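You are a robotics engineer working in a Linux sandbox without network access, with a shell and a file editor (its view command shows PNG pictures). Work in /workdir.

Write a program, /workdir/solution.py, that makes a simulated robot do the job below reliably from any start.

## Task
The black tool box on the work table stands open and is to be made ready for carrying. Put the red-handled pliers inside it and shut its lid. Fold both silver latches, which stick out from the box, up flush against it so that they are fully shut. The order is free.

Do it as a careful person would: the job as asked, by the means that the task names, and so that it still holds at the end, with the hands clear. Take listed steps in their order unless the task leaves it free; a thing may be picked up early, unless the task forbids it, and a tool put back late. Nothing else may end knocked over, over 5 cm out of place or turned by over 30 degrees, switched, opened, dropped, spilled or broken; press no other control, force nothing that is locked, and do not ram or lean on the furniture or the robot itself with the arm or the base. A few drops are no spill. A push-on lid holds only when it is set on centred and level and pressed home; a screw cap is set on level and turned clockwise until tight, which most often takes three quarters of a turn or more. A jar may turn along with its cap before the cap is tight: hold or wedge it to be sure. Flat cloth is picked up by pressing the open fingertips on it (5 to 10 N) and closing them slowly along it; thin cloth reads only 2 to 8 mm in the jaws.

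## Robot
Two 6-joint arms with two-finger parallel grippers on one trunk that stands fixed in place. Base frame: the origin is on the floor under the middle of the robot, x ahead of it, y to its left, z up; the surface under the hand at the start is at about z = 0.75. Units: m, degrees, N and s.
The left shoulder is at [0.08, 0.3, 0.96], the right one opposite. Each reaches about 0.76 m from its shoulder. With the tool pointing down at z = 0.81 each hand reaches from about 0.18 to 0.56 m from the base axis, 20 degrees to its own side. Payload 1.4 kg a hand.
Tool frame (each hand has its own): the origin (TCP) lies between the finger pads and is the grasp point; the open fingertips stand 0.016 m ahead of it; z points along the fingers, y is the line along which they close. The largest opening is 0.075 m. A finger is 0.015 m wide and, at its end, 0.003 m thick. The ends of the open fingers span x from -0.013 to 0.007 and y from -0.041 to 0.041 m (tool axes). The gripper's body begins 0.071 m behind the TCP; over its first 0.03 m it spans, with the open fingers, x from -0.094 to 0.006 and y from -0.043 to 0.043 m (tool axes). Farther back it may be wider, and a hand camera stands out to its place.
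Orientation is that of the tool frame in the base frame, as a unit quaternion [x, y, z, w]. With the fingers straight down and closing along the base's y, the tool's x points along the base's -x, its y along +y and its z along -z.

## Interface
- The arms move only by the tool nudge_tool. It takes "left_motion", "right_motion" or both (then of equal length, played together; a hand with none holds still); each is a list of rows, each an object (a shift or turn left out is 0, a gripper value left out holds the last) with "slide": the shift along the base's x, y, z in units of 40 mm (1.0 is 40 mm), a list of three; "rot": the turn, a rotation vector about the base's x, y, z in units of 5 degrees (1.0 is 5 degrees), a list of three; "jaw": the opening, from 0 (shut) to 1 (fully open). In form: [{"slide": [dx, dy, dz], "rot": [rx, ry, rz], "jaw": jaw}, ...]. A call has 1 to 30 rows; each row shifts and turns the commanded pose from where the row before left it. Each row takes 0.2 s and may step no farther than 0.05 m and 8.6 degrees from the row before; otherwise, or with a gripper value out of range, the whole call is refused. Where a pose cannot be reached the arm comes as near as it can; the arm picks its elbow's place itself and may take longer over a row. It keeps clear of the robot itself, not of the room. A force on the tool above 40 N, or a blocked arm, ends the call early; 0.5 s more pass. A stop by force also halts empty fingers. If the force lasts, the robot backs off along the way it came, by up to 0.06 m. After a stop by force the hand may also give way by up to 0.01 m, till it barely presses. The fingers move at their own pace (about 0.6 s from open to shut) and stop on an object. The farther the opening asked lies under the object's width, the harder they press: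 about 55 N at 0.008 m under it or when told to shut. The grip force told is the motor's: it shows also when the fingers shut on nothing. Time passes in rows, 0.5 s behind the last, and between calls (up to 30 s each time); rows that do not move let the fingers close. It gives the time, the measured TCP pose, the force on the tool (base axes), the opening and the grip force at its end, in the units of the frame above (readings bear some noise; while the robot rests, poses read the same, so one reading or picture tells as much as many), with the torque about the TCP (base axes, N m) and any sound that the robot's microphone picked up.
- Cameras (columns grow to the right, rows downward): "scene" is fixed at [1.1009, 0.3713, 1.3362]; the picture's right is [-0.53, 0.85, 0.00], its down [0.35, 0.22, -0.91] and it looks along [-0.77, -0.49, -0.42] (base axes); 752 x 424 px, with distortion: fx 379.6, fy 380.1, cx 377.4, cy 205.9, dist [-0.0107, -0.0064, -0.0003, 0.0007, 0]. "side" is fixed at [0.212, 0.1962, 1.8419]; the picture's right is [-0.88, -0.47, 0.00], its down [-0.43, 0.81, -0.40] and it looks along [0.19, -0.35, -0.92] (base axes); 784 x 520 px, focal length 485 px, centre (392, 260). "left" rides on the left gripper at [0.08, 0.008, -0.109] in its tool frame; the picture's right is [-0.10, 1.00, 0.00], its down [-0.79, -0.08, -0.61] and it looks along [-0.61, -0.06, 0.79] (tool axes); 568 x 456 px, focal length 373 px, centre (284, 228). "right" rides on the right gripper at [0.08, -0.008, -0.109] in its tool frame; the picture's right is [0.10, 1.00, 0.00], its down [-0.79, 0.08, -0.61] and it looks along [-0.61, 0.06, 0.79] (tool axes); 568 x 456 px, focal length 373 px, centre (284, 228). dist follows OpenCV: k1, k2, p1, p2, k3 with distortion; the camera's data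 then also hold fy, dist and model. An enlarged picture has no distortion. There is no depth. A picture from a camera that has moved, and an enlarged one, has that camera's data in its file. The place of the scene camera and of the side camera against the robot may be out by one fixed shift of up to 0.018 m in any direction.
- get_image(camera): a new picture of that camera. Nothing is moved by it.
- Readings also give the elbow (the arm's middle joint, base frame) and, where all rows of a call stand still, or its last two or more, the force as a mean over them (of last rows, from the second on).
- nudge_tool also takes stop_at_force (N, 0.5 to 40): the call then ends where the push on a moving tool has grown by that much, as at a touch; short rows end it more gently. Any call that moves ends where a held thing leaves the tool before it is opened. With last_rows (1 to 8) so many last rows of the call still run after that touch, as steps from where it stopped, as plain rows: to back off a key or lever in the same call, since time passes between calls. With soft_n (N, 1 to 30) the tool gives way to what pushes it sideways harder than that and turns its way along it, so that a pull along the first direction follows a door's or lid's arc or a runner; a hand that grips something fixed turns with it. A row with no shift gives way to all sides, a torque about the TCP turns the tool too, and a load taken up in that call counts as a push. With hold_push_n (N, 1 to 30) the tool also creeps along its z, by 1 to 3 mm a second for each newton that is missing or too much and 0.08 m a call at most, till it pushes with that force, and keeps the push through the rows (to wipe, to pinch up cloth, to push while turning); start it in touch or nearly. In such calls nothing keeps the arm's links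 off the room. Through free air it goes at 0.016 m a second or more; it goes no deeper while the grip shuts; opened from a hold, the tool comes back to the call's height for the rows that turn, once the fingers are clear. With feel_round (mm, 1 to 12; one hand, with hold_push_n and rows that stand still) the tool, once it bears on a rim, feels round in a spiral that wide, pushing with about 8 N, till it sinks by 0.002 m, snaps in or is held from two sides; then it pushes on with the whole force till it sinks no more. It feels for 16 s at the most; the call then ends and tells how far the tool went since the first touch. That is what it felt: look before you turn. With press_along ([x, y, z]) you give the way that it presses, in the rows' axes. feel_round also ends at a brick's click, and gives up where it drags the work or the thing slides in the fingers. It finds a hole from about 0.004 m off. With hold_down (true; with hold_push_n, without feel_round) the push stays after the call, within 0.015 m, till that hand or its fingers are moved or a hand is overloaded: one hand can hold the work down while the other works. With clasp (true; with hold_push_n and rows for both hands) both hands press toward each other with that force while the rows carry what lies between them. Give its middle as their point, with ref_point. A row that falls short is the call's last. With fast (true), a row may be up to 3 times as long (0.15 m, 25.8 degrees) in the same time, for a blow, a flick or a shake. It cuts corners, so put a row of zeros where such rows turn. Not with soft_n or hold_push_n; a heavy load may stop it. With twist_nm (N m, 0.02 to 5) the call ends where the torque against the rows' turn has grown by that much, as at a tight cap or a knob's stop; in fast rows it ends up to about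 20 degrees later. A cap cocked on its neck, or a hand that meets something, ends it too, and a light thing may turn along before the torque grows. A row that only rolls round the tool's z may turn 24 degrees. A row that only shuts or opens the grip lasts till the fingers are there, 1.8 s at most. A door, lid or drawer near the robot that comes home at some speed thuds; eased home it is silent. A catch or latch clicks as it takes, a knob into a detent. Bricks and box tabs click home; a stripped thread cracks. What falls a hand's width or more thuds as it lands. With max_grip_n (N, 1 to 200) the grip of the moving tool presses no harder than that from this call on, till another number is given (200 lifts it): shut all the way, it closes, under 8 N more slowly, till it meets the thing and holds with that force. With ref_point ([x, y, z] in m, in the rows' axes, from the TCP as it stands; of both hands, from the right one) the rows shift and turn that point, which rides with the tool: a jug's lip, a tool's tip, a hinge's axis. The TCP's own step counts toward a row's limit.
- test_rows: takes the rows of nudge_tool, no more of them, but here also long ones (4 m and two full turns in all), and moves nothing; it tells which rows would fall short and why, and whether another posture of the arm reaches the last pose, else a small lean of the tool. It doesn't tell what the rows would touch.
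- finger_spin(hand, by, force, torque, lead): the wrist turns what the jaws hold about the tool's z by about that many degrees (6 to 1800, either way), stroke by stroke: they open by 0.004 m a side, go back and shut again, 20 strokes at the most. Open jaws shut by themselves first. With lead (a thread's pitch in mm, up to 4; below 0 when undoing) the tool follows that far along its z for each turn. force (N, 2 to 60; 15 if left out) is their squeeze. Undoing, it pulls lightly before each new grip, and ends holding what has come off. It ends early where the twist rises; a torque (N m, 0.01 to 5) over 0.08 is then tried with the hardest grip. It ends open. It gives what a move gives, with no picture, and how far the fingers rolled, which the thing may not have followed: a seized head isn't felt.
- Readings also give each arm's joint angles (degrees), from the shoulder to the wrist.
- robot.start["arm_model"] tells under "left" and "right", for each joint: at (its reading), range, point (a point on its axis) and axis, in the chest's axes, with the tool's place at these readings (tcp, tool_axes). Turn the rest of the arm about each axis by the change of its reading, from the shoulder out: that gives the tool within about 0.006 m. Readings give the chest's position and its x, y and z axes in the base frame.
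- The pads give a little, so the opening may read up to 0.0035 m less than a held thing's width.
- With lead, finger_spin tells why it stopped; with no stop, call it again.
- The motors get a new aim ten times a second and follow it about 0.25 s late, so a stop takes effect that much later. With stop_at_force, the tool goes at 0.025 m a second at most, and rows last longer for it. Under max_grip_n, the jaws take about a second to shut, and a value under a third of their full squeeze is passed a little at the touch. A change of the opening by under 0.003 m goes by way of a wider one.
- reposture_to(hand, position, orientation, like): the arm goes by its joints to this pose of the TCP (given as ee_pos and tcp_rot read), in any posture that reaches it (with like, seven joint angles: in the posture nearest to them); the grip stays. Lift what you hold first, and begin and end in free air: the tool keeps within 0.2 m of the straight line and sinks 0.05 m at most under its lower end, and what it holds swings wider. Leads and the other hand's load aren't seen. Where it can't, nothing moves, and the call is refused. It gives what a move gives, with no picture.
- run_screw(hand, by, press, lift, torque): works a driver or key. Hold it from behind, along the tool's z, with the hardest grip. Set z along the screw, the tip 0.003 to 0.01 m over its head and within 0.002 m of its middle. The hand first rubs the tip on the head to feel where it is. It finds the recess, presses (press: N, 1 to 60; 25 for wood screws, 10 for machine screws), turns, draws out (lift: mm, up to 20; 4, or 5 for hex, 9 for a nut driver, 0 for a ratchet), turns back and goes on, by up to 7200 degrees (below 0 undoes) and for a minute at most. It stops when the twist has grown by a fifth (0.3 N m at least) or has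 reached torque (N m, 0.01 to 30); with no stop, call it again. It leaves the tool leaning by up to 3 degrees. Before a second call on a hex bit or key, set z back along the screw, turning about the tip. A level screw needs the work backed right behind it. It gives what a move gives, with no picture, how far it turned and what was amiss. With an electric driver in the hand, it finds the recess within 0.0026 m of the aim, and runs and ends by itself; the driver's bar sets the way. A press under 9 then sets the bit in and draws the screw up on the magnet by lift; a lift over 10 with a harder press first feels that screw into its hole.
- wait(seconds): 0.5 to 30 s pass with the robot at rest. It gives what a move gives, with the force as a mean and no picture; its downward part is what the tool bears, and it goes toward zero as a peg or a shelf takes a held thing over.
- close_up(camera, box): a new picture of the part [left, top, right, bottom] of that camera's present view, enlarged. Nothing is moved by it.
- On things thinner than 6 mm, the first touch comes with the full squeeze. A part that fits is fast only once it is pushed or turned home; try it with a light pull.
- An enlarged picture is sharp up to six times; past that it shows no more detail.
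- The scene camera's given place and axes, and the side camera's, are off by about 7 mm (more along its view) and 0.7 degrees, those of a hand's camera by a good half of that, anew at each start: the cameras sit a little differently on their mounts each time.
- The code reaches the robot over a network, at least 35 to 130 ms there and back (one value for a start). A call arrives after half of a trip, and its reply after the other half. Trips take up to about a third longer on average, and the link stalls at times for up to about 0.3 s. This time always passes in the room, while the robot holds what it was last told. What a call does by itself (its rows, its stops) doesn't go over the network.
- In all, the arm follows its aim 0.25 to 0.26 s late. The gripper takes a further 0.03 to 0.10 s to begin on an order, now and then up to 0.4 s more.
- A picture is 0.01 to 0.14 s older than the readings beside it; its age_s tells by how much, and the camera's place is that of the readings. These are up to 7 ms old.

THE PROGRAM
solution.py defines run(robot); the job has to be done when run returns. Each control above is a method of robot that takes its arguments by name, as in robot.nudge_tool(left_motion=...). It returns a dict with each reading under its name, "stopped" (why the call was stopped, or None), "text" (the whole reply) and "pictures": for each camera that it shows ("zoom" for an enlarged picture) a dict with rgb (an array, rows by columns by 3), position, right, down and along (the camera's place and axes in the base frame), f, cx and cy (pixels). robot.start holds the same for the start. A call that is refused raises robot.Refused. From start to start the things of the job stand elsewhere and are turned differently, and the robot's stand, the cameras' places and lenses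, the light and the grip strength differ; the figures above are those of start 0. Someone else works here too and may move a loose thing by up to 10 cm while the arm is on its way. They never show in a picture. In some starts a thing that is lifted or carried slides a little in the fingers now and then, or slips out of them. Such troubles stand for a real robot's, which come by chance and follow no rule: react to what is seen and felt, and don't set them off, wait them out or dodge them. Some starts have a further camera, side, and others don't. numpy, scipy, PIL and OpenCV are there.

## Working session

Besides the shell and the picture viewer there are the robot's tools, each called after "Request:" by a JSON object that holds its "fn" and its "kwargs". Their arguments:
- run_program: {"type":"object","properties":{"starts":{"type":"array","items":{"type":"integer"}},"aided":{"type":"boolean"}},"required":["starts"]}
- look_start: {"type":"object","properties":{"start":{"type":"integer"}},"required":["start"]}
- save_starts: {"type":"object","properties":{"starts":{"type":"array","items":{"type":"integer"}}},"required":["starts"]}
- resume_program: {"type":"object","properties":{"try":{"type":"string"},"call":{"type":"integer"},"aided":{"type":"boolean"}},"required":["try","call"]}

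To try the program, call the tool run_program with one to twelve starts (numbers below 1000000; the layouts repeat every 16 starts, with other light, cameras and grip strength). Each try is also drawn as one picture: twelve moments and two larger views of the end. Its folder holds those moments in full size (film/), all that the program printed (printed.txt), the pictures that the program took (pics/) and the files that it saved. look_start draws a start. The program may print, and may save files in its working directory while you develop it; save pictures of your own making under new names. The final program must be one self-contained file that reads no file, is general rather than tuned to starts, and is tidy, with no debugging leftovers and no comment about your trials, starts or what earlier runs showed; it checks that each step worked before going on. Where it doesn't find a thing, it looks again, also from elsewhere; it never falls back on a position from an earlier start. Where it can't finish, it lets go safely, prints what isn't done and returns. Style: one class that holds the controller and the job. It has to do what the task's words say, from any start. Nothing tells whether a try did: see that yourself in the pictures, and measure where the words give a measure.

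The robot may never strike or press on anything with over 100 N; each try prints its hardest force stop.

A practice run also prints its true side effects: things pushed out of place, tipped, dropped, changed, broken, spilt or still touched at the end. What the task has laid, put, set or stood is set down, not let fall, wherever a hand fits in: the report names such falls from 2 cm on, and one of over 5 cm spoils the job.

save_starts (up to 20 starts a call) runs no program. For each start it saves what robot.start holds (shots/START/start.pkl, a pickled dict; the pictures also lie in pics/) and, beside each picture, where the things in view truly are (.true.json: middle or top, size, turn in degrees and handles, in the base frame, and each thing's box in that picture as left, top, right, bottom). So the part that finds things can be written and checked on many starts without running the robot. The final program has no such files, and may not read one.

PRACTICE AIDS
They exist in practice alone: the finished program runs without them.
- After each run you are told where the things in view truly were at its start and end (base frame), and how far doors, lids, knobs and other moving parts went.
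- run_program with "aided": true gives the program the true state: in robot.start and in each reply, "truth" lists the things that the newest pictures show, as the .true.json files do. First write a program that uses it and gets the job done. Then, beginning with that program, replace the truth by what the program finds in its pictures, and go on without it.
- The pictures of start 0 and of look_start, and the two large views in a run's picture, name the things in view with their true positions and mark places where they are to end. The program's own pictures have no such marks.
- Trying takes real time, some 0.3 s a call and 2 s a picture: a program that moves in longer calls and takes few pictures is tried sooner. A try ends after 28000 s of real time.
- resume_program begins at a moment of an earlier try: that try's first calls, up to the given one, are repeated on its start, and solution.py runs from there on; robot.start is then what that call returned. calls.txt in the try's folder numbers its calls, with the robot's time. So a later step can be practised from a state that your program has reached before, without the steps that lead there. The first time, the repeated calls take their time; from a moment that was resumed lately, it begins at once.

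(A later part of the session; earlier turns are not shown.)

```bash
cd /workdir; sed -n 400,900p main.py
```

```text
            trouble = f"a move was refused ({refusal})"
        if trouble:
            self.aim[side], self.trim[side] = self.read_pose(side), np.zeros(3)
            raise RuntimeError(f"{side} hand: {trouble}")

    def grip(self, side, opening, force=200):
        """Opens or shuts the fingers and returns the width that they reach."""
        self.jaw[side] = opening
        self.play(side, [{"jaw": float(opening / OPEN)}] * 4, max_grip_n=force)
        return self.reading[side + "_grip_width"]

    def release(self, side):
        self.grip(side, min(OPEN, self.reading[side + "_grip_width"] + 0.018))

    def miss(self, side, pose):
        """From the tool to where it should be."""
        return pose[:3, 3] - self.tool(side)[:3, 3]

    def settle(self, side, pose, within=0.002, most=0.02):
        """Offsets the commands till the soft arm has come to the pose; the offset stays."""
        for _ in range(4):
            miss = self.miss(side, pose)
            if norm(miss) < within:
                return
            self.trim[side] = self.trim[side] + 0.8 * miss
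            self.trim[side] *= min(1.0, most / norm(self.trim[side]))
            self.move(side, pose, pace=0.01)

    def touch_down(self, side, pose, depth, give):
        """Lowers the command from the pose, by depth at most, till the tool has stood still for give of it."""
        lowest, moving = self.tool(side)[Z, 3], 0.0
        for sunk in np.arange(0.004, depth, 0.004):
            self.move(side, shift(z=-sunk) @ pose, pace=0.01)
            if self.tool(side)[Z, 3] < lowest - 0.0015:
                lowest, moving = self.tool(side)[Z, 3], sunk
            elif sunk - moving > give:
                return

    def travel(self, side, pose, jaw=None, pace=0.04):
        """Goes through free air, above the things on the table, by way of other postures if need be."""
        jaw = self.jaw[side] if jaw is None else jaw
        ends = np.array([self.joints(side), self.inverse(side, pose)[0]])

        def clearances(joints):
            return np.stack([self.clearance(side, joints, max(jaw, self.jaw[side]), self.solids(floor=floor), load=self.load[side])
                             for floor in (0.0, CLUTTER)], -1)

        end_gaps, thirds = clearances(ends), np.linspace(*ends, 4)
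        for spread, count in ((0, 1), (8, 40), (16, 80), (30, 160), (45, 320), (25, 640)):
            corners = np.tile(thirds, (count, 1, 1))
            scatter = self.rng.normal(size=(count, 1, 6)) + 0.5 * self.rng.normal(size=(count, 2, 6))
            corners[:, 1:3] += np.radians(spread) * scatter * (0.7, 1, 1, 1, 0.7, 0.7)
            corners = corners[(self.joint_room(side, corners[:, 1:3]) > (5 if spread else 0)).all(1)]
            routes = np.concatenate([np.linspace(corners[:, k], corners[:, k + 1], 9, axis=1)[:, 1:]
                                     for k in range(3)], 1)
            away = norm(routes[:, :, None, :4] - ends[:, :4], axis=-1, keepdims=True)
            needed = np.minimum((end_gaps + 0.04 * away).min(2), 0.035) - 0.004
            gaps = clearances(routes)
            cost = norm(np.diff(corners, axis=1), axis=-1).sum(1) + 100 * np.maximum(0.05 - gaps, 0).mean((1, 2))
            cost[(gaps < needed).any((1, 2))] = np.inf
            if np.isfinite(cost).any():
                best = corners[np.argmin(cost)]
                steps = [np.linspace(a, b, int(abs(b - a).max() / np.radians(5)) + 2)[1:] for a, b in zip(best, best[1:])]
                self.trim[side] = np.zeros(3)
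                self.move(side, self.forward(side, np.vstack(steps)), jaw, pace)
                return
        raise RuntimeError(f"{side} hand: no clear way through the air")

    def rest_pose(self, side):
        """Close to the shoulder and off to the hand's own side."""
        heading = 35 if side == "left" else -35
        return shift(*self.shoulder[side]) @ turn(Z, heading) @ shift(0.27, 0, 0.05) @ leaning(0, 15)

    def park(self, side):
        if norm(self.miss(side, self.rest_pose(side))) > 0.02:
            self.travel(side, self.rest_pose(side))

    def back_off(self, side):
        """Draws the hand out of a tight place in short straight moves."""
        self.trim[side] = np.zeros(3)
        ways = np.array(grid(*[(-1, 0, 1)] * 3))[..., 0].T
        for _ in range(6):
            tool, joints = self.tool(side), self.joints(side)
            free = self.clearance(side, joints, self.jaw[side], self.solids(floor=CLUTTER), load=self.load[side])
            if free > 0.015:
                return
            steps = np.vstack([ways[ways.any(1) & (ways[:, Z] >= 0)], -tool[:3, Z]])
            steps = steps / norm(steps, axis=1)[:, None]
            reach = steps[:, None] * np.linspace(0.01, 0.04, 4)[:, None]
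            paths = shift(*np.moveaxis(reach, -1, 0)) @ tool
            joints, room = self.inverse(side, paths)
            gaps = self.clearance(side, joints, self.jaw[side], self.solids(), load=self.load[side])
            merit = np.minimum(gaps, 0.03).mean(1) + 0.006 * (steps[:, Z] - steps @ tool[:3, Z]) - (room.min(1) < 1)
            self.move(side, paths[np.argmax(merit)], pace=0.012)

    def search(self, build, bounds, sides=SIDES, jaw=OPEN, touch=(), angles=None, load=None, least=0.004):
        """Seeks the tool path with the most joint room and clearance for its cost: (merit, side, path) or None.

        build turns columns of values within bounds into paths and their costs.
        touch (as a list) and angles may differ from one pose of the paths to the next.
        """
        low, high = np.transpose(bounds)
        plans = []
        for side in sides:
            values = self.rng.uniform(low, high, (15000, len(low)))
            for spread in (0.14, 0.08, 0.05, 0.03, 0.015, 0):
                paths, cost = build(*values.T[..., None])
                joints, room = self.inverse(side, paths)
                outward = np.degrees(joints[..., 0].mean(1)) * (1 if side == "left" else -1)
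                room = np.min([room.min(1), 60 - outward, 55 - np.degrees(abs(np.diff(joints, axis=1)).max((1, 2)))], 0)
                kept = np.argsort(-np.minimum(room, 6), kind="stable")[:1200]
                kept = kept[room[kept] > -10]
                if not len(kept):
                    break
                values, paths, cost, joints, room = values[kept], paths[kept], cost[kept, 0], joints[kept], room[kept]
                gap = np.min([self.clearance(side, joints[:, k], jaw, self.solids(None if angles is None else angles[k]),
                                             touch[k] if isinstance(touch, list) else touch, load)
                              for k in range(paths.shape[1])], 0)
                merit = (np.minimum(room, 14) / 14 - 0.3 * np.maximum(5 - room, 0) - cost
                         + 75 * np.minimum(gap, 0.02) - 200 * np.maximum(least + 0.002 - gap, 0))
                order = np.argsort(-merit)
                plans += [(merit[i], side, paths[i]) for i in order[(room[order] > 4) & (gap[order] > least)][:1]]
                best = values[order[:16]]
                scatter = spread * (high - low) * self.rng.normal(size=(400, len(low))) * self.rng.uniform(0.3, 1.3, (400, 1))
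                values = np.vstack([best, np.clip(np.resize(best, scatter.shape) + scatter, low, high)])
        return best_of(plans)

    # ------------------------------------------------------------------ pictures

    @staticmethod
    def given_pose(picture):
        pose = shift(*picture["position"])
        axes = np.transpose([picture["right"], picture["down"], picture["along"]])
        pose[:3, :3] = Rotation.from_matrix(axes).as_matrix()
        return pose

    def take_picture(self, camera):
        picture = dict(self.robot.get_image(camera=camera)["pictures"][camera])
        picture.update(name=camera, given=self.given_pose(picture))
        if camera in SIDES:
            picture["joints"] = self.read_joints(camera)
        picture["light"] = cv2.GaussianBlur(np.log(picture["rgb"].astype(np.float32).mean(2) + 12), (0, 0), 0.7)
        return picture

    def camera_pose(self, picture, state=None):
        """The camera's true pose."""
        state, name = self.state if state is None else state, picture["name"]
        pose = picture["given"] @ to_pose(state[self.ROWS[name]])
        if name in SIDES:
            joints = picture["joints"]
            pose = self.forward(name, joints + state[self.ROWS[name + " arm"]]) @ inv(self.forward(name, joints)) @ pose
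        return pose

    @staticmethod
    def project(picture, points):
        """The pixels (column, row) of points in the camera's frame, and which of them lie in the picture."""
        depth = np.maximum(points[..., Z], 1e-3)
        x, y = np.clip(points[..., X] / depth, -1.6, 1.6), np.clip(points[..., Y] / depth, -1.6, 1.6)
        if "dist" in picture:
            k1, k2, p1, p2, k3 = picture["dist"]
            r = x * x + y * y
            gain = 1 + r * (k1 + r * (k2 + r * k3))
            x, y = x * gain + 2 * p1 * x * y + p2 * (r + 2 * x * x), y * gain + p1 * (r + 2 * y * y) + 2 * p2 * x * y
        u, v = picture["f"] * x + picture["cx"] - 0.5, picture.get("fy", picture["f"]) * y + picture["cy"] - 0.5
        height, width = picture["rgb"].shape[:2]
        return np.stack([u, v], -1), (depth > 0.03) & (u > 3) & (u < width - 4) & (v > 3) & (v < height - 4)

    @staticmethod
    def unblocked(points, eye, solids=((), (), ()), balls=None):
        """Which points (n, 3) can be seen from the eye, past the solids and the balls."""
        free = np.ones(len(points), bool)
        for frame, half, name in zip(*solids):
            if name == "table":
                continue
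            start = (points - frame[:3, 3]) @ frame[:3, :3]
            way = (eye - frame[:3, 3]) @ frame[:3, :3] - start + 1e-12
            a, b = (0.0003 - half - start) / way, (half - 0.0003 - start) / way
            enter, leave = np.minimum(a, b).max(1), np.maximum(a, b).min(1)
            free &= (leave < np.maximum(enter, 0.004 / norm(way, axis=1))) | (enter > 1)
        if balls is not None:
            centres, radii = balls[0] - eye, balls[1] + 0.004
            far = norm(centres, axis=1) > radii + 0.02
            centres, radii = centres[far], radii[far]
            distance = norm(points - eye, axis=1)[:, None]
            along = np.clip((points - eye) @ centres.T / distance, 0, distance)
            nearest = (centres**2).sum(1) - 2 * along * ((points - eye) @ centres.T / distance) + along**2
            free &= (nearest > radii**2).all(1)
        return free

    def robot_balls(self):
        centres, radii = zip(*(self.arm_balls(side) for side in SIDES))
        return np.vstack(centres), np.concatenate(radii)

    def viewpoint(self, side, points, groups, near=None, from_above=False):
        """A tool pose from which the hand's camera sees most of the points, from many of their groups.

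        It is sought around the joint angles near, else all over the space in front of the arm.
        """
        if near is None:
            inward = -1 if side == "left" else 1
            joints = np.radians(self.rng.uniform((-45, -25, 45, 20, -35, -70), (45, 45, 125, 85, 35, 70), (1500, 6)))
            joints[:, 0] += np.radians(15) * inward
            effort = 0.03 * norm(joints - self.joints(side), axis=1)
        else:
            joints = near + np.radians(self.rng.normal(size=(1500, 6)) * self.rng.uniform(3, 25, (1500, 1)))
            effort = 0.35 * norm(joints - near, axis=1)
        lens, mount = self.lenses[side], self.lens_mounts[side]
        cameras = self.forward(side, joints) @ mount
        fingers = FINGER_BALLS + (0, self.jaw[side] / 2, 0, 0)
        hand = np.vstack([fingers, fingers * (1, -1, 1, 1), HAND_BALLS])
        hand = place(inv(mount), hand[:, :3]), hand[:, 3]
        local = place(inv(cameras), points)
        framed = self.project(lens, local * (1.1, 1.1, 1))[1] & (norm(local, axis=-1) < 0.65)
        if from_above:
            rays = cameras[:, :3, 3] - points.mean(0)
            effort += 0.8 * (1 - rays[:, Z] / norm(rays, axis=1)) + 0.5 * norm(rays, axis=1)
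        promise = framed.mean(1) * (self.joint_room(side, joints) > 6)
        order = np.argsort(effort - promise)[:400]
        order = order[promise[order] > 0]
        order = order[self.clearance(side, joints[order], OPEN, self.solids(floor=CLUTTER), load=self.load[side]) > 0.04]
        solids, merits = self.solids(), []
        for i in order[:120]:
            seen = framed[i] & self.unblocked(points, cameras[i, :3, 3], solids)
            seen &= self.unblocked(local[i], np.zeros(3), balls=hand)
            merits.append(np.sqrt(np.bincount(groups, seen)).sum())
        if not merits or max(merits) == 0:
            raise RuntimeError(f"{side} hand: no place to look from")
        return self.forward(side, joints[order[np.argmax(np.array(merits) / max(merits) - effort[order[:120]])]])

    # ------------------------------------------------------------------ finding the box

    @staticmethod
    def edge_maps(picture, reach):
        """For each of 12 directions, how surely a straight edge runs that way within reach pixels."""
        if ("edges", reach) not in picture:
            down, right = np.gradient(cv2.GaussianBlur(picture["light"], (0, 0), 0.8))
            maps = []
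            for angle in np.arange(12) * np.pi / 12:
                cos, sin = np.cos(angle), np.sin(angle)
                a, b = np.meshgrid(np.arange(-7, 8), np.arange(-7, 8))
                line = np.exp(-((a * cos + b * sin) / 6) ** 2 - ((b * cos - a * sin) / 0.8) ** 2).astype(np.float32)
                across = abs(cv2.filter2D(np.float32(down * cos - right * sin), -1, line / line.sum()))
                along = cv2.filter2D(np.float32(abs(right * cos + down * sin)), -1, line / line.sum())
                edge = np.clip(across / 0.02, 0, 1) * np.clip(1.5 - 3 * along / (across + 1e-4), 0, 1)
                edge = cv2.dilate(edge, np.ones((reach, reach), np.uint8))
                maps.append(cv2.GaussianBlur(edge, (0, 0), 0.4 * reach + 0.4))
            picture["edges", reach] = np.array(maps)
        return picture["edges", reach]

    def edge_support(self, picture, views, points, steps, reach):
        """How well edges of the picture follow the model's, for poses of the box in the camera's frame."""
        maps = self.edge_maps(picture, reach)
        pixels, framed = self.project(picture, place(views, points))
        way = self.project(picture, place(views, points + steps))[0] - pixels
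        direction = np.rint(np.arctan2(way[..., 1], way[..., 0]) * 12 / np.pi).astype(int) % 12
        u, v = np.moveaxis(np.rint(pixels * framed[..., None]).astype(int), -1, 0)
        weight = np.minimum(norm(way, axis=-1), 8) * framed
        return ((maps[direction, v, u] - 0.3) * weight).sum(-1)

    def edges_in_sight(self, picture, view, angles):
        """Which edge points the camera should see, with the box at that pose in its frame."""
        camera, points = self.camera_pose(picture), self.edges(angles)[0]
        solids = self.solids(angles, camera @ view)
        framed = self.project(picture, place(view, points))[1]
        return framed & self.unblocked(place(camera @ view, points), camera[:3, 3], solids, self.robot_balls())

    def fit_box(self, picture, view, radii):
        """Fits the box's pose in the camera's frame and its parts' angles to the nearest edges."""
        angles, along = self.angles.copy(), np.arange(-4.0, 5.0)
        damping = np.diag([4e4] * 3 + [1e3] * 3 + [1e2 if 0 < angles[LID] < WIDE_OPEN[LID] else 1e12] + [1e2] * 2)
        for radius in radii:
            seen = self.edges_in_sight(picture, view, angles)
            points, steps = (values[seen] for values in self.edges(angles))
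            pixels = self.project(picture, place(view, points))[0]
            tangent = self.project(picture, place(view, points + steps))[0] - pixels
            length = norm(tangent, axis=1) + 1e-9
            tangent /= length[:, None]
            normal = tangent[:, ::-1] * (1, -1)
            across = np.arange(-radius - 1, radius + 1.1, 0.5)
            probes = (pixels[:, None, None] + across[:, None, None] * normal[:, None, None]
                      + along[:, None] * tangent[:, None, None])
            profile = map_coordinates(picture["light"], [probes[..., 1], probes[..., 0]], order=1, mode="nearest").mean(2)
            slope = abs(profile[:, 2:] - profile[:, :-2])
            peak = slope[:, 1:-1] * (slope[:, 1:-1] >= np.maximum(slope[:, 2:], slope[:, :-2]))
            strength, across = np.clip(peak / 0.07, 0, 1) * (peak > 0.018), across[2:-2]
            nearest = np.argmax(strength * np.exp(-(across / radius) ** 2), 1)
            targets = pixels + across[nearest, None] * normal
            strength, length = strength[np.arange(len(nearest)), nearest], np.minimum(length, 8)

            def misfit(change):
                moved = self.edges(angles + np.r_[0, np.degrees(change[6:])])[0][seen]
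                return ((self.project(picture, place(view @ to_pose(change[:6]), moved))[0] - targets) * normal).sum(1)

            change = np.zeros(9)
            error = misfit(change)
            slopes = np.transpose([misfit(step) - error for step in 1e-5 * np.eye(9)]) / 1e-5
            for _ in range(3):
                weight = strength * length / 8 / (1 + ((error + slopes @ change) / (0.3 * radius + 0.3)) ** 2)
                information = slopes.T @ (slopes * weight[:, None])
                change = -np.linalg.solve(information + damping, slopes.T @ (weight * error))
            view = view @ to_pose(change[:6])
            angles = np.clip(angles + np.r_[0, np.degrees(change[6:])], 0, WIDE_OPEN)
        fitting = (abs(error + slopes @ change) < 1.2) * np.minimum(2 * strength, 1) * length
        fitted, expected = (np.bincount(self.edge_part[seen], values, 4) for values in (fitting, length))
        return {"view": view, "angles": angles, "information": information[:6, :6], "fitted": fitted,
                "expected": expected, "support": fitted.sum() - 0.4 * expected.sum()}

    def guesses_nearby(self, picture):
        """The likeliest poses of the box in the camera's frame, within the estimate's uncertainty."""
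        view, slopes = self.predict(picture, self.state)
        spread = slopes @ self.covariance @ slopes.T + np.diag([0.002] * 3 + [0.003] * 3) ** 2
        seen = self.edges_in_sight(picture, view, self.angles)
        points, steps = (values[seen] for values in self.edges(self.angles))
        changes = np.zeros((1, 6))
        for scale, reach, kept in ((1.3, 9, 30), (0.5, 7, 12), (0.2, 3, 3)):
            scatter = scale * self.rng.multivariate_normal(np.zeros(6), spread, 2400)
            changes = np.vstack([changes, scatter + np.resize(changes, scatter.shape)])
            changes = changes[np.argsort(-self.edge_support(picture, view @ to_pose(changes), points, steps, reach))[:kept]]
        return [view, *(view @ to_pose(changes))]

    def guesses_anywhere(self, picture):
        """The likeliest poses of the box in the camera's frame, from all over the table."""
        x, y, yaw = (v[:, 0] for v in grid(np.arange(0.3, 0.9, 0.016), np.arange(-0.55, 0.55, 0.016), np.arange(-110, 111, 5)))
        views = inv(self.camera_pose(picture)) @ shift(x, y, self.state[0, Z]) @ turn(Z, yaw)
        middles = np.array([(a, b, 0.02) for a in (-0.05, 0.05) for b in (-0.15, -0.05, 0.05, 0.15)])
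        middles = np.vstack([middles, place(self.part_pose(LID, self.angles[LID]), middles + (0, 0, RIM + 0.01))])
        pixels, framed = self.project(picture, place(views, middles))
        u, v = np.moveaxis(np.rint(pixels * framed[..., None]).astype(int), -1, 0)
        dark = picture["light"] < np.log(110)
        plausible = np.flatnonzero(((dark[v, u] & framed).sum(1) >= 0.75 * framed.sum(1)) & (framed.mean(1) > 0.4))
        points, steps = self.edges(self.angles)
        support = np.zeros(len(plausible))
        for first in range(0, len(plausible), 3000):
            batch = plausible[first:first + 3000]
            support[first:first + 3000] = self.edge_support(picture, views[batch], points[::7], steps[::7], 9)
        chosen = []
        for i in plausible[np.argsort(-support)[:1500]]:
            if len(chosen) < 40 and all(np.hypot(x[i] - x[j], y[i] - y[j]) > 0.03 or abs(yaw[i] - yaw[j]) > 8 for j in chosen):
                chosen.append(i)
        guesses = []
        for view in views[chosen]:
            seen = self.edges_in_sight(picture, view, self.angles)
            for scale, reach in ((1.0, 7), (0.4, 3)):
                near = view @ to_pose(scale * self.rng.normal(size=(300, 6)) * (0.01, 0.01, 0.008, 0.025, 0.025, 0.04))
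                support = self.edge_support(picture, near, points[seen][::2], steps[seen][::2], reach)
                view = near[np.argmax(support)]
            guesses.append((support.max(), view))
        return [view for _, view in sorted(guesses, key=lambda guess: -guess[0])[:5]]

    def predict(self, picture, state):
        """The box's pose in the camera's frame, and how it changes with the state."""
        def view(values):
            return inv(self.camera_pose(picture, values)) @ self.box_from(values[0])

        expected = view(state)
        changes = 1e-5 * np.eye(state.size).reshape(-1, *state.shape)
        return expected, np.transpose([to_vector(inv(expected) @ view(state + change)) for change in changes]) / 1e-5

    def loosen(self, row, spread):
        """Adds uncertainty to six values of the state."""
        index = 6 * self.ROWS[row] + np.arange(6)
        self.covariance[index, index] += np.square(spread)

    def box_may_have_slid(self, distance):
        self.loosen("box", (distance, distance, 0, 0, 0, 5 * distance))

    def fuse(self, picture, fit):
        """Takes a fit into the estimate, by an iterated Kalman step."""
        noise = inv(fit["information"] / 6 + np.eye(6)) + np.diag([0.001] * 3 + [0.002] * 3) ** 2
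        state = self.state
        for _ in range(3):
            view, slopes = self.predict(picture, state)
            surprise = to_vector(inv(view) @ fit["view"]) + slopes @ (state - self.state).ravel()
            spread = slopes @ self.covariance @ slopes.T + noise
            if surprise @ np.linalg.solve(spread, surprise) > 30:
                self.box_may_have_slid(0.05)
                spread = slopes @ self.covariance @ slopes.T + noise
            gain = self.covariance @ slopes.T @ inv(spread)
            state = self.state + (gain @ surprise).reshape(state.shape)
        self.state, self.covariance = state, self.covariance - gain @ spread @ gain.T

    def observe(self, picture, anywhere=False):
        """Fits the box to a picture and, if it fits well, brings the estimate up to date."""
        name = picture["name"]
        if name in SIDES:
            moved = norm(picture["joints"] - self.last_look[name])
            self.loosen(name + " arm", np.radians(np.full(6, 0.1 + 0.2 * np.sqrt(moved))))
            self.last_look[name] = picture["joints"]
        guesses = self.guesses_anywhere(picture) if anywhere else self.guesses_nearby(picture)
        fits = [self.fit_box(picture, view, (6, 5, 4, 3, 2, 2)) for view in guesses]
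        fit = max(fits, key=lambda fit: fit["support"], default=None)
        if fit is None or fit["expected"].sum() < 500 or fit["fitted"].sum() < 0.6 * fit["expected"].sum():
            return None
        if anywhere:
            box = self.camera_pose(picture) @ fit["view"]
            self.state[0, [0, 1, 5]] = box[X, 3], box[Y, 3], np.arctan2(box[Y, X], box[X, X])
            self.box_may_have_slid(0.1)
        self.fuse(picture, fit)
        self.box_found = True
        if fit["fitted"][LID] > max(150, 0.6 * fit["expected"][LID]):
            self.angles[LID] = round(fit["angles"][LID], 1)
        return fit

    def measure_angle(self, part, pictures):
        """The angle at which the lid or a latch fits the pictures best, and the support for each angle."""
        candidates = np.arange(0, WIDE_OPEN[part] + 1, 2.5)
        support = np.zeros(len(candidates))
        for picture in pictures:
            view = inv(self.camera_pose(picture)) @ self.box
            for i, angle in enumerate(candidates):
                angles = np.where(np.arange(4) == part, angle, self.angles)
                seen = self.edges_in_sight(picture, view, angles) & (self.edge_part == part)
                points, steps = (values[seen] for values in self.edges(angles))
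                support[i] += self.edge_support(picture, view, points, steps, 5 if part == LID else 3)
        return candidates[np.argmax(support)], support

    def find_box(self, lid_moved=False):
        """Looks for the box with the fixed cameras, and with the hands' if these do not show it."""
        pictures = [self.take_picture(camera) for camera in self.fixed_cameras]
        if lid_moved:
            self.angles[LID] = self.measure_angle(LID, pictures)[0]
        if self.box_found and any([self.observe(picture) for picture in pictures]):
            return
        for picture in pictures:
            if self.observe(picture, anywhere=True):
                for other in pictures:
                    if other is not picture:
                        self.observe(other)
                return
        for heading in (0, -25, 25):
            for side in SIDES:
                inward = (heading - 30) * (1 if side == "left" else -1)
                self.travel(side, shift(*self.shoulder[side]) @ turn(Z, inward) @ shift(0.27, 0, 0.16) @ leaning(0, 25))
                found = self.observe(self.take_picture(side), anywhere=True)
                self.park(side)
                if found:
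                    return
        raise RuntimeError("the tool box was not found")

    def sight_box(self, side, before=None):
        """Looks at the box with a hand's camera, if possible from a posture like that of the pose before."""
        for attempt in range(4):
            near = self.inverse(side, before)[0] if before is not None and attempt < 2 else None
            self.travel(side, self.viewpoint(side, place(self.box, self.edges(self.angles)[0]), self.edge_number, near))
            picture = self.take_picture(side)
            if self.observe(picture):
                return picture
            self.box_may_have_slid(0.005)
            self.find_box()
        raise RuntimeError(f"the {side} hand's camera does not find the box")

    # ------------------------------------------------------------------ finding the pliers

    @staticmethod
    def half_pattern(x, y):
        """Weights over the plane of the pliers' left half: for red on its handle, for steel, and for neither around."""
        def beside(line):
            along, across = np.transpose(line)
            offset = y - np.interp(x, along, across)
            return np.hypot(x - np.clip(x, along[0], along[-1]), offset), offset * x < 0

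        off_handle, (off_steel, outside) = beside(HANDLE)[0], beside(STEEL)
        red = 1.0 * (off_handle < 0.006) - 0.55 * ((off_handle > 0.009) & (off_handle < 0.019))
        steel = 0.6 * (off_steel < 0.004) - 0.55 * ((off_steel > 0.008) & (off_steel < 0.016) & outside & (abs(x) > 0.014))
        return np.float32(red), np.float32(steel)

    def plane_view(self, picture, plane, x, y):
        """Redness, brightness and visibility of points (x, y) on a plane."""
        camera = self.camera_pose(picture)
        points = place(plane, np.stack([x.ravel(), y.ravel(), 0 * x.ravel()], 1)).reshape(*x.shape, 3)
        pixels, framed = self.project(picture, place(inv(camera), points))
        coarse = points[::3, ::3]
        free = self.unblocked(coarse.reshape(-1, 3), camera[:3, 3], self.solids(), self.robot_balls())
        free = np.kron(free.reshape(coarse.shape[:2]), np.ones((3, 3), bool))[:x.shape[0], :x.shape[1]]
        r, g, b = cv2.remap(np.float32(picture["rgb"]), np.float32(pixels), None, cv2.INTER_LINEAR).transpose(2, 0, 1)
        red = np.clip(((r - np.maximum(g, b)) / (r + 15) - 0.15) / 0.2, 0, 1) * np.clip(3 - 10 * (g - b) / (r + 15), 0, 1)
        return np.float32([red, np.clip((np.minimum(g, b) - 60) / 70, 0, 1), free]) * framed

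    def match_pliers(self, picture, plane, half):
        """The best matches for the pliers on a plane, within half (x, y) of its origin."""
        cell = 0.003 if max(half) > 0.2 else 0.002
        x, y = np.meshgrid(*(np.arange(-h - 0.14, h + 0.14, cell) for h in half))
        maps = self.plane_view(picture, plane, x, y)
        a, b = np.meshgrid(*[np.arange(-round(0.146 / cell), round(0.146 / cell) + 1) * cell] * 2)
        left, right = np.zeros((2, 60) + x.shape, np.float32)
        for step, heading in enumerate(np.radians(np.arange(0, 360, 6))):
            along, across = a * np.cos(heading) + b * np.sin(heading), b * np.cos(heading) - a * np.sin(heading)
            for responses, sign in ((left, 1), (right, -1)):
                for image, weights in zip(maps, self.half_pattern(along, sign * across)):
                    responses[step] += cv2.filter2D(image, -1, weights, borderType=cv2.BORDER_CONSTANT)
        best = np.max([(np.roll(left, spread, 0) + right).max(0) for spread in range(7)], 0)
        matches = []
        for _ in range(3):
            i = np.unravel_index(np.argmax(best), best.shape)
            best[np.hypot(x - x[i], y - y[i]) < 0.05] = -np.inf
            totals = [np.roll(left[:, i[0], i[1]], spread) + right[:, i[0], i[1]] for spread in range(7)]
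            spread, step = np.unravel_index(np.argmax(totals), (7, 60))
            guess = 1000 * x[i], 1000 * y[i], 6 * step - 3 * spread, 6 * spread
            matches.append(self.refine_match(maps, (x[0, 0], y[0, 0]), cell, guess).moved(plane))
        return matches
```

```bash
cd /workdir; sed -n 900,1400p main.py
```

```text
    def refine_match(self, maps, corner, cell, guess):
        """Refines a guess (x and y in mm, heading, spread) on the maps of a plane, and scores it; 1 is a full match."""
        x, y = np.meshgrid(np.arange(-0.146, 0.054, 0.0015), np.arange(-0.03, 0.042, 0.0015))
        weights = np.array(self.half_pattern(x, y))
        used = weights.any(0)
        half, weights = np.c_[x[used], y[used]], np.tile(weights[:, used], 2)
        soft = [cv2.GaussianBlur(image, (0, 0), 0.0016 / cell) for image in maps[:2]]

        def pliers(values):
            return Pliers(shift(values[0] / 1000, values[1] / 1000) @ turn(Z, values[2]), np.clip(values[3], 0, 40))

        def sample(images, values):
            cells = (pliers(values).points(half)[:, :2] - corner) / cell
            return np.array([map_coordinates(image, cells.T[::-1], order=1) for image in images])

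        best = minimize(lambda values: -(sample(soft, values) * weights).sum(), guess, method="Nelder-Mead",
                        options={"initial_simplex": guess + 3 * np.eye(5, 4), "xatol": 0.2, "fatol": 1}).x
        red, bright, free = sample(maps, best)
        shown, whole = (np.maximum(red, free) * np.maximum(weights, 0)).sum(), np.maximum(weights, 0).sum()
        score = (red @ weights[0] + bright @ weights[1]) / max(shown, 0.4 * whole)
        return pliers(best)._replace(score=score, shown=shown / whole)

    def spot_pliers(self, picture, near=None, raised=0.0):
        """The best match for the pliers on the table or in the box, anywhere or near where they were."""
        middle, half = ((0.42, 0.0), (0.3, 0.55)) if near is None else (near.middle[:2], (0.11, 0.11))
        matches = self.match_pliers(picture, shift(*middle, self.table + PLIERS_MIDDLE + raised), half)
        if near is None or any(map(self.in_box, [near, *matches])):
            inside = self.match_pliers(picture, self.box @ shift(z=PLIERS_MIDDLE), (0.01, 0.1))
            matches = [match for match in matches if not self.in_box(match)] + inside
        return max(matches, key=lambda match: match.score * np.sqrt(match.shown))

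    def in_box(self, pliers):
        """Whether the pliers lie between the box's walls."""
        return bool((abs(place(inv(self.box), pliers.points())[:, :2]) < (DEPTH + 0.01, LENGTH + 0.01)).all())

    def inspect_pliers(self, side, pliers, before=None):
        """Looks from close by for the pliers that are thought to lie there; returns them or None."""
        x, y = grid(np.linspace(-0.14, 0.06, 9), (-0.04, -0.02, 0.02, 0.04))
        for _ in range(3):
            near = None if before is None else self.inverse(side, before)[0]
            points = place(pliers.pose, np.hstack([x, y, 0 * x]))
            self.travel(side, self.viewpoint(side, points, np.arange(len(x)), near, from_above=True))
            picture = self.take_picture(side)
            self.observe(picture)
            seen = self.spot_pliers(picture, pliers)
            if not seen.likely:
                return None
            if seen.score > 0.68 and seen.shown > (0.4 if norm(seen.middle - pliers.middle) < 0.02 else 0.85):
                return seen
            pliers, before = seen, None
        return None

    def survey(self):
        """Yields pictures of the table and the box's floor: first the fixed cameras', then the hands'."""
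        for side in SIDES:
            self.park(side)
        for camera in self.fixed_cameras:
            yield self.take_picture(camera)
        x, y = grid(np.arange(0.12, 0.7, 0.035), np.arange(-0.55, 0.56, 0.035))
        points = np.hstack([x, y, 0 * x + self.table + 0.02])
        distance = {side: norm((points - self.shoulder[side])[:, :2], axis=1) for side in SIDES}
        unseen = np.ones(len(points), bool)
        for _ in range(10):
            wanted = {side: unseen & (distance[side] < 0.55) & (distance[side] < distance[other(side)] + 0.1) for side in SIDES}
            side = max(reversed(SIDES), key=lambda side: wanted[side].sum())
            if wanted[side].sum() < 6:
                return
            self.park(other(side))
            self.travel(side, self.viewpoint(side, points[wanted[side]], np.arange(wanted[side].sum())))
            picture = self.take_picture(side)
            self.observe(picture)
            eye = self.camera_pose(picture)
            framed = self.project(picture, place(inv(eye), points) * (1.1, 1.1, 1))[1]
            unseen &= ~(framed & self.unblocked(points, eye[:3, 3], self.solids(), self.robot_balls()))
            yield picture

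    def nearer_hand(self, pliers):
        return min(SIDES, key=lambda side: norm((pliers.middle - self.shoulder[side])[:2]))

    def find_pliers(self):
        """Finds the pliers, where they were last or else anywhere, and makes sure of them from close by."""
        def guesses():
            if self.pliers:
                yield self.pliers
            yield from (match for match in map(self.spot_pliers, self.survey()) if match.likely)

        for guess in guesses():
            side = self.nearer_hand(guess)
            if norm((guess.middle - self.shoulder[side])[:2]) < 0.65:
                self.park(other(side))
                self.pliers = self.inspect_pliers(side, guess)
                if self.pliers:
                    return
        raise RuntimeError("the pliers were not found")

    # ------------------------------------------------------------------ putting the pliers in

    @staticmethod
    def hold(pitch, lean=0.0, jaw=OPEN):
        """The tool over a point of the pliers, facing their jaws, with its fingertips level with their underside."""
        lift = 0.01 * abs(np.sin(np.radians(pitch))) + jaw / 2 * abs(np.sin(np.radians(lean))) - PLIERS_MIDDLE
        return shift(z=lift) @ leaning(0, pitch, lean) @ FINGERTIP

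    def plan_hold(self, side, jaw, places, half=0, ease=None):
        """The best way down to a place along the pliers, or along one half of them: (merit, side, path, jaw) or None.

        A hold to carry them by (with ease) is more upright than one to slide them by.
        """
        def build(along, pitch, lean, skew, flip, slant_x, slant_y):
            heights = np.array([0.13, 0.09, 0.05, 0.012, 0])
            paths = (self.pliers.pose @ turn(Z, -half * self.pliers.spread / 2) @ shift(along, half * HANDLE[1][Y])
                     @ turn(Z, 180 * (flip > 0) + skew)
                     @ shift(slant_x * heights * (heights > 0.02), slant_y * np.maximum(heights - 0.03, 0), heights)
                     @ self.hold(pitch, lean, jaw))
            cost = 0.012 * abs(pitch) + 0.05 * (abs(lean) + abs(skew)) + 0.5 * np.hypot(slant_x, slant_y) + abs(half)
            if ease:
                cost += 0.07 * abs(lean) + 40 * abs(along - PLIERS_BALANCE) - np.interp(pitch, PITCHES, ease)
            return paths, cost

        limits = np.array((PITCHES[-1], 8, 0, 1, 0.8, 0.6) if ease else (50, 25, 20, 1, 1, 1))
        plan = self.search(build, [places, *zip(-limits, limits)], (side,), jaw, ("table",))
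        return plan and (*plan, jaw)

    def plan_grasp(self, sides):
        """The best way to take both handles: (merit, side, path, jaw) or None."""
        places = [along for along in np.arange(-0.075, -0.046, 0.002) if self.pliers.width(along - 0.01) < 0.062]
        if not places:
            return None
        for side in set(sides) - set(self.ease):
            loads = [Pliers(inv(shift(PLIERS_BALANCE) @ self.hold(pitch))) for pitch in PITCHES]
            self.ease[side] = [(self.plan_setting_down(side, load) or [-10])[0] for load in loads]
        return best_of(self.plan_hold(side, OPEN, (places[0], places[-1]), ease=self.ease[side]) for side in sides)

    def plan_tugging(self, sides):
        """The best way to pinch the neck or the jaws, which shuts the pliers, or else one handle."""
        holds = ((0.062, (-0.026, -0.016), 0), (0.055, (0.014, 0.026), 0), (PINCH, (-0.115, -0.07), 1), (PINCH, (-0.115, -0.07), -1))
        return best_of(self.plan_hold(side, *hold) for side in sides for hold in holds)

    def plan_setting_down(self, side, load):
        """The best way down into the box for pliers that lie so in the hand: (merit, side, path) or None."""
        way = (self.box[:2, 3] - self.shoulder[side][:2]) @ self.box[:2, :2]
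        outward = turn(Z, np.degrees(np.arctan2(way[Y], way[X])))
        heights = np.array([0.23, 0.18, 0.13, 0.09, 0.05, 0.012, 0])

        def build(x, y, roll, tilt, lean, slant_x, slant_y, rearing):
            end = outward @ leaning(0, tilt, lean) @ turn(Z, roll)
            outline = place(end @ FINGERTIP, load.points())[..., Z]
            tips = place(end, [(0, -HELD / 2, 0), (0, HELD / 2, 0)])[..., Z]
            lift = np.maximum(PLIERS_MIDDLE - outline.min(-1), 0.002 - tips.min(-1))
            reared = outward @ turn(Y, -rearing * (heights / heights[0]) ** 2) @ inv(outward) @ end
            paths = self.box @ shift(x + slant_x * heights, y + slant_y * heights, lift + heights) @ reared @ FINGERTIP
            fall = lift + outline.mean(-1) - PLIERS_MIDDLE
            return paths, 25 * fall + 100 * np.maximum(fall - 0.014, 0) + 0.3 * np.hypot(slant_x, slant_y) + 0.005 * rearing

        bounds = ((-0.06, 0.06), (-0.14, 0.14), (-115, 115), (-10, 50), (-30, 30), (-0.7, 0.7), (-0.9, 0.9), (0, 45))
        return self.search(build, bounds, (side,), HELD + 0.012, ("floor", "table"), load=load)

    def pick_up(self):
        """Grasps the pliers and lifts them; returns the hand, or None if they had to be tugged into shape first."""
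        sides = [side for side in SIDES if norm((self.pliers.middle - self.shoulder[side])[:2]) < 0.6]
        plan = self.plan_grasp(sides) or self.plan_tugging(sides)
        if not plan:
            raise RuntimeError("no hand can get at the pliers")
        side, above = plan[1], plan[2][0]
        self.park(other(side))
        self.sight_box(side, above)
        self.pliers = self.inspect_pliers(side, self.pliers, above)
        if not self.pliers:
            raise RuntimeError("the pliers are no longer where they were")
        grasping = self.plan_grasp([side])
        plan = grasping or self.plan_tugging([side])
        if not plan:
            raise RuntimeError(f"the {side} hand cannot get at the pliers")
        width = self.seize(*plan[1:])
        if not grasping:
            self.tug(side)
            return None
        if abs(width - HELD) > 0.012:
            self.grip(side, OPEN)
            raise RuntimeError("the pliers were not caught by both handles")
        load = inv(self.tool(side)) @ self.pliers.pose
        self.load[side] = Pliers(shift(y=-load[Y, 3]) @ load)
        self.lift_out(side)
        return side

    def seize(self, side, path, jaw):
        """Goes down the path and shuts the fingers on the pliers; returns their width.

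        A look on the way centres the fingers; a look at the table, whose height is then felt, places them along the pliers.
        """
        self.travel(side, path[0], jaw)
        self.move(side, path[1:3], pace=0.02)
        change = self.pliers_change(side, 0.0)
        change[X, 3] = 0.0
        path = inv(self.pliers.pose) @ path
        self.pliers = self.pliers._replace(pose=self.pliers.pose @ change)
        self.settle(side, self.pliers.pose @ path[2])
        for _ in range(3):
            self.move(side, self.pliers.pose @ path[3], pace=0.01)
            self.touch_down(side, self.pliers.pose @ path[3], 0.045, give=0.007)
            felt = self.pliers.pose[Z, 3] - self.miss(side, self.pliers.pose @ path[4])[Z]
            change = self.pliers_change(side, felt - self.table - PLIERS_MIDDLE)
            self.pliers = self.pliers._replace(pose=self.pliers.pose @ change)
            along, across, _ = (inv(self.pliers.pose) @ self.tool(side) - path[4])[:3, 3]
            if abs(along) < 0.009 and abs(across) < 0.01:
                return self.grip(side, 0.0)
            self.move(side, shift(z=0.025) @ self.tool(side), pace=0.01)
            self.settle(side, shift(z=0.015) @ self.pliers.pose @ path[3], within=0.001)
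        raise RuntimeError("the fingers do not come down around the pliers")

    def pliers_change(self, side, raised):
        """How the pliers lie in their frame as it was thought to be, by a look from right over them."""
        seen = self.spot_pliers(self.take_picture(side), self.pliers, raised)
        change = inv(self.pliers.pose) @ seen.pose
        if not seen.likely:
            raise RuntimeError("the pliers are no longer where they were")
        if (abs(change[:2, 3]) > (0.045, 0.022)).any() or change[X, X] < 0.96 or seen.spread > self.pliers.spread + 12:
            self.pliers = seen
            raise RuntimeError("the pliers have moved")
        return change

    def tug(self, side):
        """Slides the pinched pliers toward or away from the box, to where they lie most freely."""
        way = (self.box[:3, 3] - self.pliers.middle) * (1, 1, 0)
        slides = shift(*(np.linspace(-0.06, 0.12, 10)[:, None] * way / norm(way)).T)
        raised = place(slides, self.pliers.points()) + (0, 0, CLUTTER)
        free = np.min([distances(raised, frame, half) for frame, half, name in zip(*self.solids()) if name != "table"], 0)
        joints, room = self.inverse(side, slides @ self.tool(side))
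        fits = (room > 2) & (self.clearance(side, joints, PINCH, self.solids(), ("table",)) > 0.005)
        slide = slides[np.argmax(free.mean(1) + free.min(1) + fits)]
        self.move(side, shift(z=0.003) @ slide @ self.tool(side), pace=0.008)
        self.pliers = self.pliers.moved(slide)
        self.release(side)
        self.back_off(side)

    def lift_out(self, side):
        """Lifts the pliers, after drawing them sideways if something stands over them."""
        def build(x, y, slant_x, slant_y):
            heights, drawn = np.array([0.012, 0.012, 0.05, 0.1, 0.15, 0.2]), np.array([0, 1, 1, 1, 1, 1])
            paths = shift(x * drawn + slant_x * heights, y * drawn + slant_y * heights, heights) @ self.tool(side)
            return paths, 10 * np.hypot(x, y) + 0.5 * np.hypot(slant_x, slant_y)

        bounds = ((-0.1, 0.1), (-0.1, 0.1), (-0.6, 0.6), (-0.6, 0.6))
        plan = self.search(build, bounds, (side,), HELD, ("table",), load=self.load[side], least=-0.01)
        if not plan:
            raise RuntimeError("the pliers cannot be lifted from there")
        self.way_up = plan[2]
        self.move(side, self.way_up, pace=0.015)

    def holds(self, side):
        """Whether the hand still has the pliers; if not, they are taken to lie under it."""
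        if self.load[side] is not None and self.reading[side + "_grip_width"] < 0.008:
            self.pliers, self.load[side] = self.lying_below(side), None
        return self.load[side] is not None

    def lying_below(self, side):
        """The held pliers, as they would lie on the table right under the hand."""
        pose = self.tool(side) @ self.load[side].pose
        heading = np.degrees(np.arctan2(pose[Y, X], pose[X, X]))
        return Pliers(shift(*pose[:2, 3], self.table + PLIERS_MIDDLE) @ turn(Z, heading))

    def set_down(self, side):
        """Carries the pliers over the box, lowers them till they rest on its floor and lets go."""
        self.find_box()
        plan = self.plan_setting_down(side, self.load[side])
        if not plan:
            raise RuntimeError("there is no way to set the pliers down in the box")
        path, box = plan[2], self.box
        self.travel(side, path[0], pace=0.025)
        if not self.observe(self.take_picture(side)):
            self.find_box()
        if not self.holds(side) or norm((self.box - box)[:3, 3]) > 0.025:
            raise RuntimeError("the pliers have slipped or the box has moved")
        path = self.box @ inv(box) @ path
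        self.settle(side, path[0], within=0.004)
        self.move(side, path[1:-1], pace=0.012)
        self.let_go(side, path[-2])
        self.move(side, path[-3::-1], pace=0.02)

    def let_go(self, side, pose):
        """Lowers the pliers from the pose till they bear on what is under them, and opens the fingers a little."""
        self.touch_down(side, pose, 0.075, give=0.018)
        self.pliers, self.load[side] = self.lying_below(side), None
        self.release(side)

    def stow_pliers(self):
        """One go at the pliers; True once they are seen to lie in the box."""
        side = next((side for side in SIDES if self.holds(side)), None)
        if side is None:
            self.find_pliers()
            if self.in_box(self.pliers):
                return True
            side = self.pick_up()
        if side:
            self.set_down(side)
        return False

    # ------------------------------------------------------------------ shutting the lid

    def lid_stages(self, angles):
        """The angles of all parts while the lid goes through these."""
        return np.where(np.arange(4) == LID, np.array(angles)[:, None], self.angles)

    def plan_lowering(self, angle):
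        """The best way to take the lid's edge between the open fingers and lower it: (merit, side, path) or None."""
        spots = np.array([(-0.055, LENGTH, -90), (-0.075, LENGTH, -90)] + [(-DEPTH, y, 0) for y in (0.165, 0.055, -0.055, -0.165)]
                         + [(-0.075, -LENGTH, 90), (-0.055, -LENGTH, 90)])
        share, half = np.r_[0, np.linspace(0, 1, 11), 1, 1], (LID_TOP - HINGE[Z]) / 2

        def build(spot, first_skew, last_skew, first_dip, last_dip, flip):
            x, y, facing = np.moveaxis(spots[spot.astype(int)], -1, 0)
            skew, dip = first_skew + share * (last_skew - first_skew), first_dip + share * (last_dip - first_dip)
            slope = np.radians(dip)
            deep = 0.022 + half * abs(np.sin(slope))
            under = -half * np.cos(slope)
            over = np.maximum(np.tan(slope), 0) * (deep + half * np.sin(slope)) - under
            centre = np.where(share < 0.85, (under + over) / 2, under + OPEN / 2)
            angles = angle + share * (np.degrees(0.009 / (HINGE[X] - x)) - angle)
            paths = (self.box @ self.part_pose(LID, angles) @ shift(x, y, HINGE[Z] + half) @ turn(Z, facing + skew)
                     @ turn(Y, 90 + dip) @ shift(-centre, 0, deep - np.r_[0.055, np.zeros(11), 0.03, 0.06])
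                     @ turn(Z, 90 * np.sign(flip)) @ FINGERTIP)
            return paths, 0.006 * (abs(first_skew) + abs(last_skew)) + 0.015 * (abs(first_dip) + last_dip) + 5 * (x + DEPTH)

        bounds = ((0, len(spots) - 0.01), (-35, 35), (-35, 35), (-25, 15), (0, 20), (-1, 1))
        touch = [()] + [("lid", "lid side")] * 9 + [("lid", "lid side", "body")] * 4
        return self.search(build, bounds, touch=touch, angles=self.lid_stages(angle + share * (3 - angle)))

    def plan_drawing(self, angle):
        """The best way to pinch a side wall of the lid and draw it over: (merit, side, path) or None."""
        share = np.r_[0, np.linspace(0, 1, 6), 1]
        angles = angle + share * (LID_BALANCE - angle)

        def build(end, x, first_dip, last_dip, flip):
            paths = (self.box @ self.part_pose(LID, angles) @ shift(x, np.sign(end) * (LENGTH - WALL / 2), HINGE[Z])
                     @ turn(Y, first_dip + share * (last_dip - first_dip)) @ shift(z=np.r_[-0.025, np.full(6, 0.026), -0.025])
                     @ turn(Z, 180 * (flip > 0)) @ FINGERTIP)
            return paths, 0.01 * abs(first_dip) + 0.015 * abs(last_dip - first_dip) + 8 * (x + DEPTH)

        bounds = ((-1, 1), (-0.075, -0.01), (-30, 30), (-30, 40), (-1, 1))
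        return self.search(build, bounds, jaw=PINCH, touch=("lid side",), angles=self.lid_stages(angles))

    def aim_at_box(self, side, path):
        """Looks at the box from near the path's start and moves the path by what that has shown."""
        box = self.box
        self.park(other(side))
        self.sight_box(side, path[0])
        change = inv(box) @ self.box
        if norm(change[:3, 3]) > 0.025 or change[X, X] < 0.997:
            raise RuntimeError("the box is not where it was")
        return self.box @ inv(box) @ path

    def shut_lid(self):
        """One go at the lid; True once it is seen to be shut."""
        angle = self.angles[LID]
        if angle < 2.5:
            return True
        lowering = self.plan_lowering(angle)
        drawing = self.plan_drawing(angle) if angle > LID_BALANCE + 15 and (not lowering or lowering[0] < 1.5) else None
        if not (lowering or drawing):
            raise RuntimeError("no hand can get at the lid")
        _, side, path = drawing or lowering
        path = self.aim_at_box(side, path)
        if abs(self.angles[LID] - angle) > 3:
            return False
        self.travel(side, path[0], PINCH if drawing else OPEN)
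        self.settle(side, path[0])
        self.move(side, path[1], pace=0.012)
        if drawing:
            self.grip(side, 0.0)
            self.move(side, path[2:-1], pace=0.008)
            self.grip(side, PINCH)
            self.angles[LID] = LID_BALANCE
            self.move(side, path[-1], pace=0.012)
        else:
            self.trim[side] = np.zeros(3)
            self.move(side, path[2:8], pace=0.012)
            self.move(side, path[8:-2], pace=0.006)
            self.angles[LID] = 0.0
            self.move(side, path[-2:], pace=0.004)
        self.box_may_have_slid(0.004)
        self.back_off(side)
        self.find_box(lid_moved=True)
        self.check_part(side, LID)
        return False

    def check_part(self, side, part):
        """Measures how far the lid or a latch stands open, with that hand's camera and the fixed ones."""
        pictures = [self.sight_box(side)] + [self.take_picture(camera) for camera in self.fixed_cameras]
        self.angles[part] = self.measure_angle(part, pictures)[0]

    # ------------------------------------------------------------------ folding the latches

    def plan_folding(self, part):
        """The best hand and way for the shut fingers to get under a latch and wipe it up."""
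        x, z = np.transpose(LATCH_TRACK)
        track = self.box @ shift(x, LATCH_PIVOTS[part - LEFT_LATCH][Y], z)

        def build(heading, tilt, roll):
            cost = 0.012 * abs(heading) + 0.025 * abs(tilt - 72) + 0.012 * abs(abs(roll) - 90)
            return track @ leaning(heading, tilt) @ turn(Z, roll) @ FINGERTIP, cost

        plan = self.search(build, ((-60, 60), (48, 85), (-125, 125)), jaw=0.0, touch=(PART_NAMES[part],))
        if not plan:
            raise RuntimeError(f"no hand can get at the {PART_NAMES[part]}")
        return plan[1:]

    def fold_latch(self, part):
        """One go at a latch; True once it is seen to be shut."""
        side, path = self.plan_folding(part)
        path = self.aim_at_box(side, path)
        self.travel(side, path[0], 0.0)
        self.move(side, path[1], pace=0.02)
        self.settle(side, path[1])
        self.move(side, path[2:-2], pace=0.008)
        self.settle(side, path[-3], within=0.004, most=0.012)
        for share in np.linspace(0, 1.3, 7)[1:]:
            if "heard: click" in self.reading["text"]:
                break
            self.move(side, shift(*(share * (path[-2] - path[-3])[:3, 3])) @ path[-3], pace=0.005)
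        self.angles[part] = 0.0
        self.move(side, path[-1], pace=0.015)
        self.box_may_have_slid(0.003)
        self.check_part(side, part)
        return self.angles[part] < 10

    # ------------------------------------------------------------------ the job

    def get_ready(self):
        for side in SIDES:
            if self.tool(side)[Z, 3] < TABLE + 0.18:
                self.move(side, shift(-0.06, 0, 0.09) @ self.tool(side))
            self.park(side)
        self.find_box()
        return True

    def draw_back(self, put_down=False):
        """Takes the hands clear. Held pliers stay in the hand, or else are put down where they came from."""
        for side in SIDES:
            try:
                if not self.holds(side) and self.jaw[side] == 0:
                    self.release(side)
                self.back_off(side)
                if self.holds(side) and put_down:
                    self.travel(side, self.way_up[-1], pace=0.025)
                    self.move(side, self.way_up[::-1], pace=0.015)
                    self.let_go(side, self.way_up[0])
                    self.back_off(side)
                if not self.holds(side):
                    self.park(side)
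            except RuntimeError as trouble:
                print(f"While drawing back: {trouble}.")

    def achieve(self, step, *arguments):
        """Repeats a step till it has worked; after a mishap the hands draw clear and the box is looked at anew."""
        mishap = False
        for _ in range(9):
            try:
                if mishap and self.box_found:
                    self.draw_back()
                    self.box_may_have_slid(0.005)
                    self.find_box(lid_moved=True)
                mishap = False
                if step(*arguments):
                    return True
            except RuntimeError as trouble:
                print(f"Trying again: {trouble}.")
                mishap = True
        return False

    def run(self):
        stowed = self.achieve(self.get_ready) and self.achieve(self.stow_pliers)
        shut = stowed and self.achieve(self.shut_lid)
        done = {"the pliers are not in the box": stowed, "the lid is not shut": shut}
        for part in (RIGHT_LATCH, LEFT_LATCH):
            done[f"the {PART_NAMES[part]} is not shut"] = shut and self.achieve(self.fold_latch, part)
        self.draw_back(put_down=True)
        if all(done.values()):
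            print("Done: the pliers are in the box, and its lid and both latches are shut.")
        else:
            print("Not done: " + "; ".join(lack for lack, met in done.items() if not met) + ".")


def run(robot):
    ToolBoxPacker(robot).run()
```

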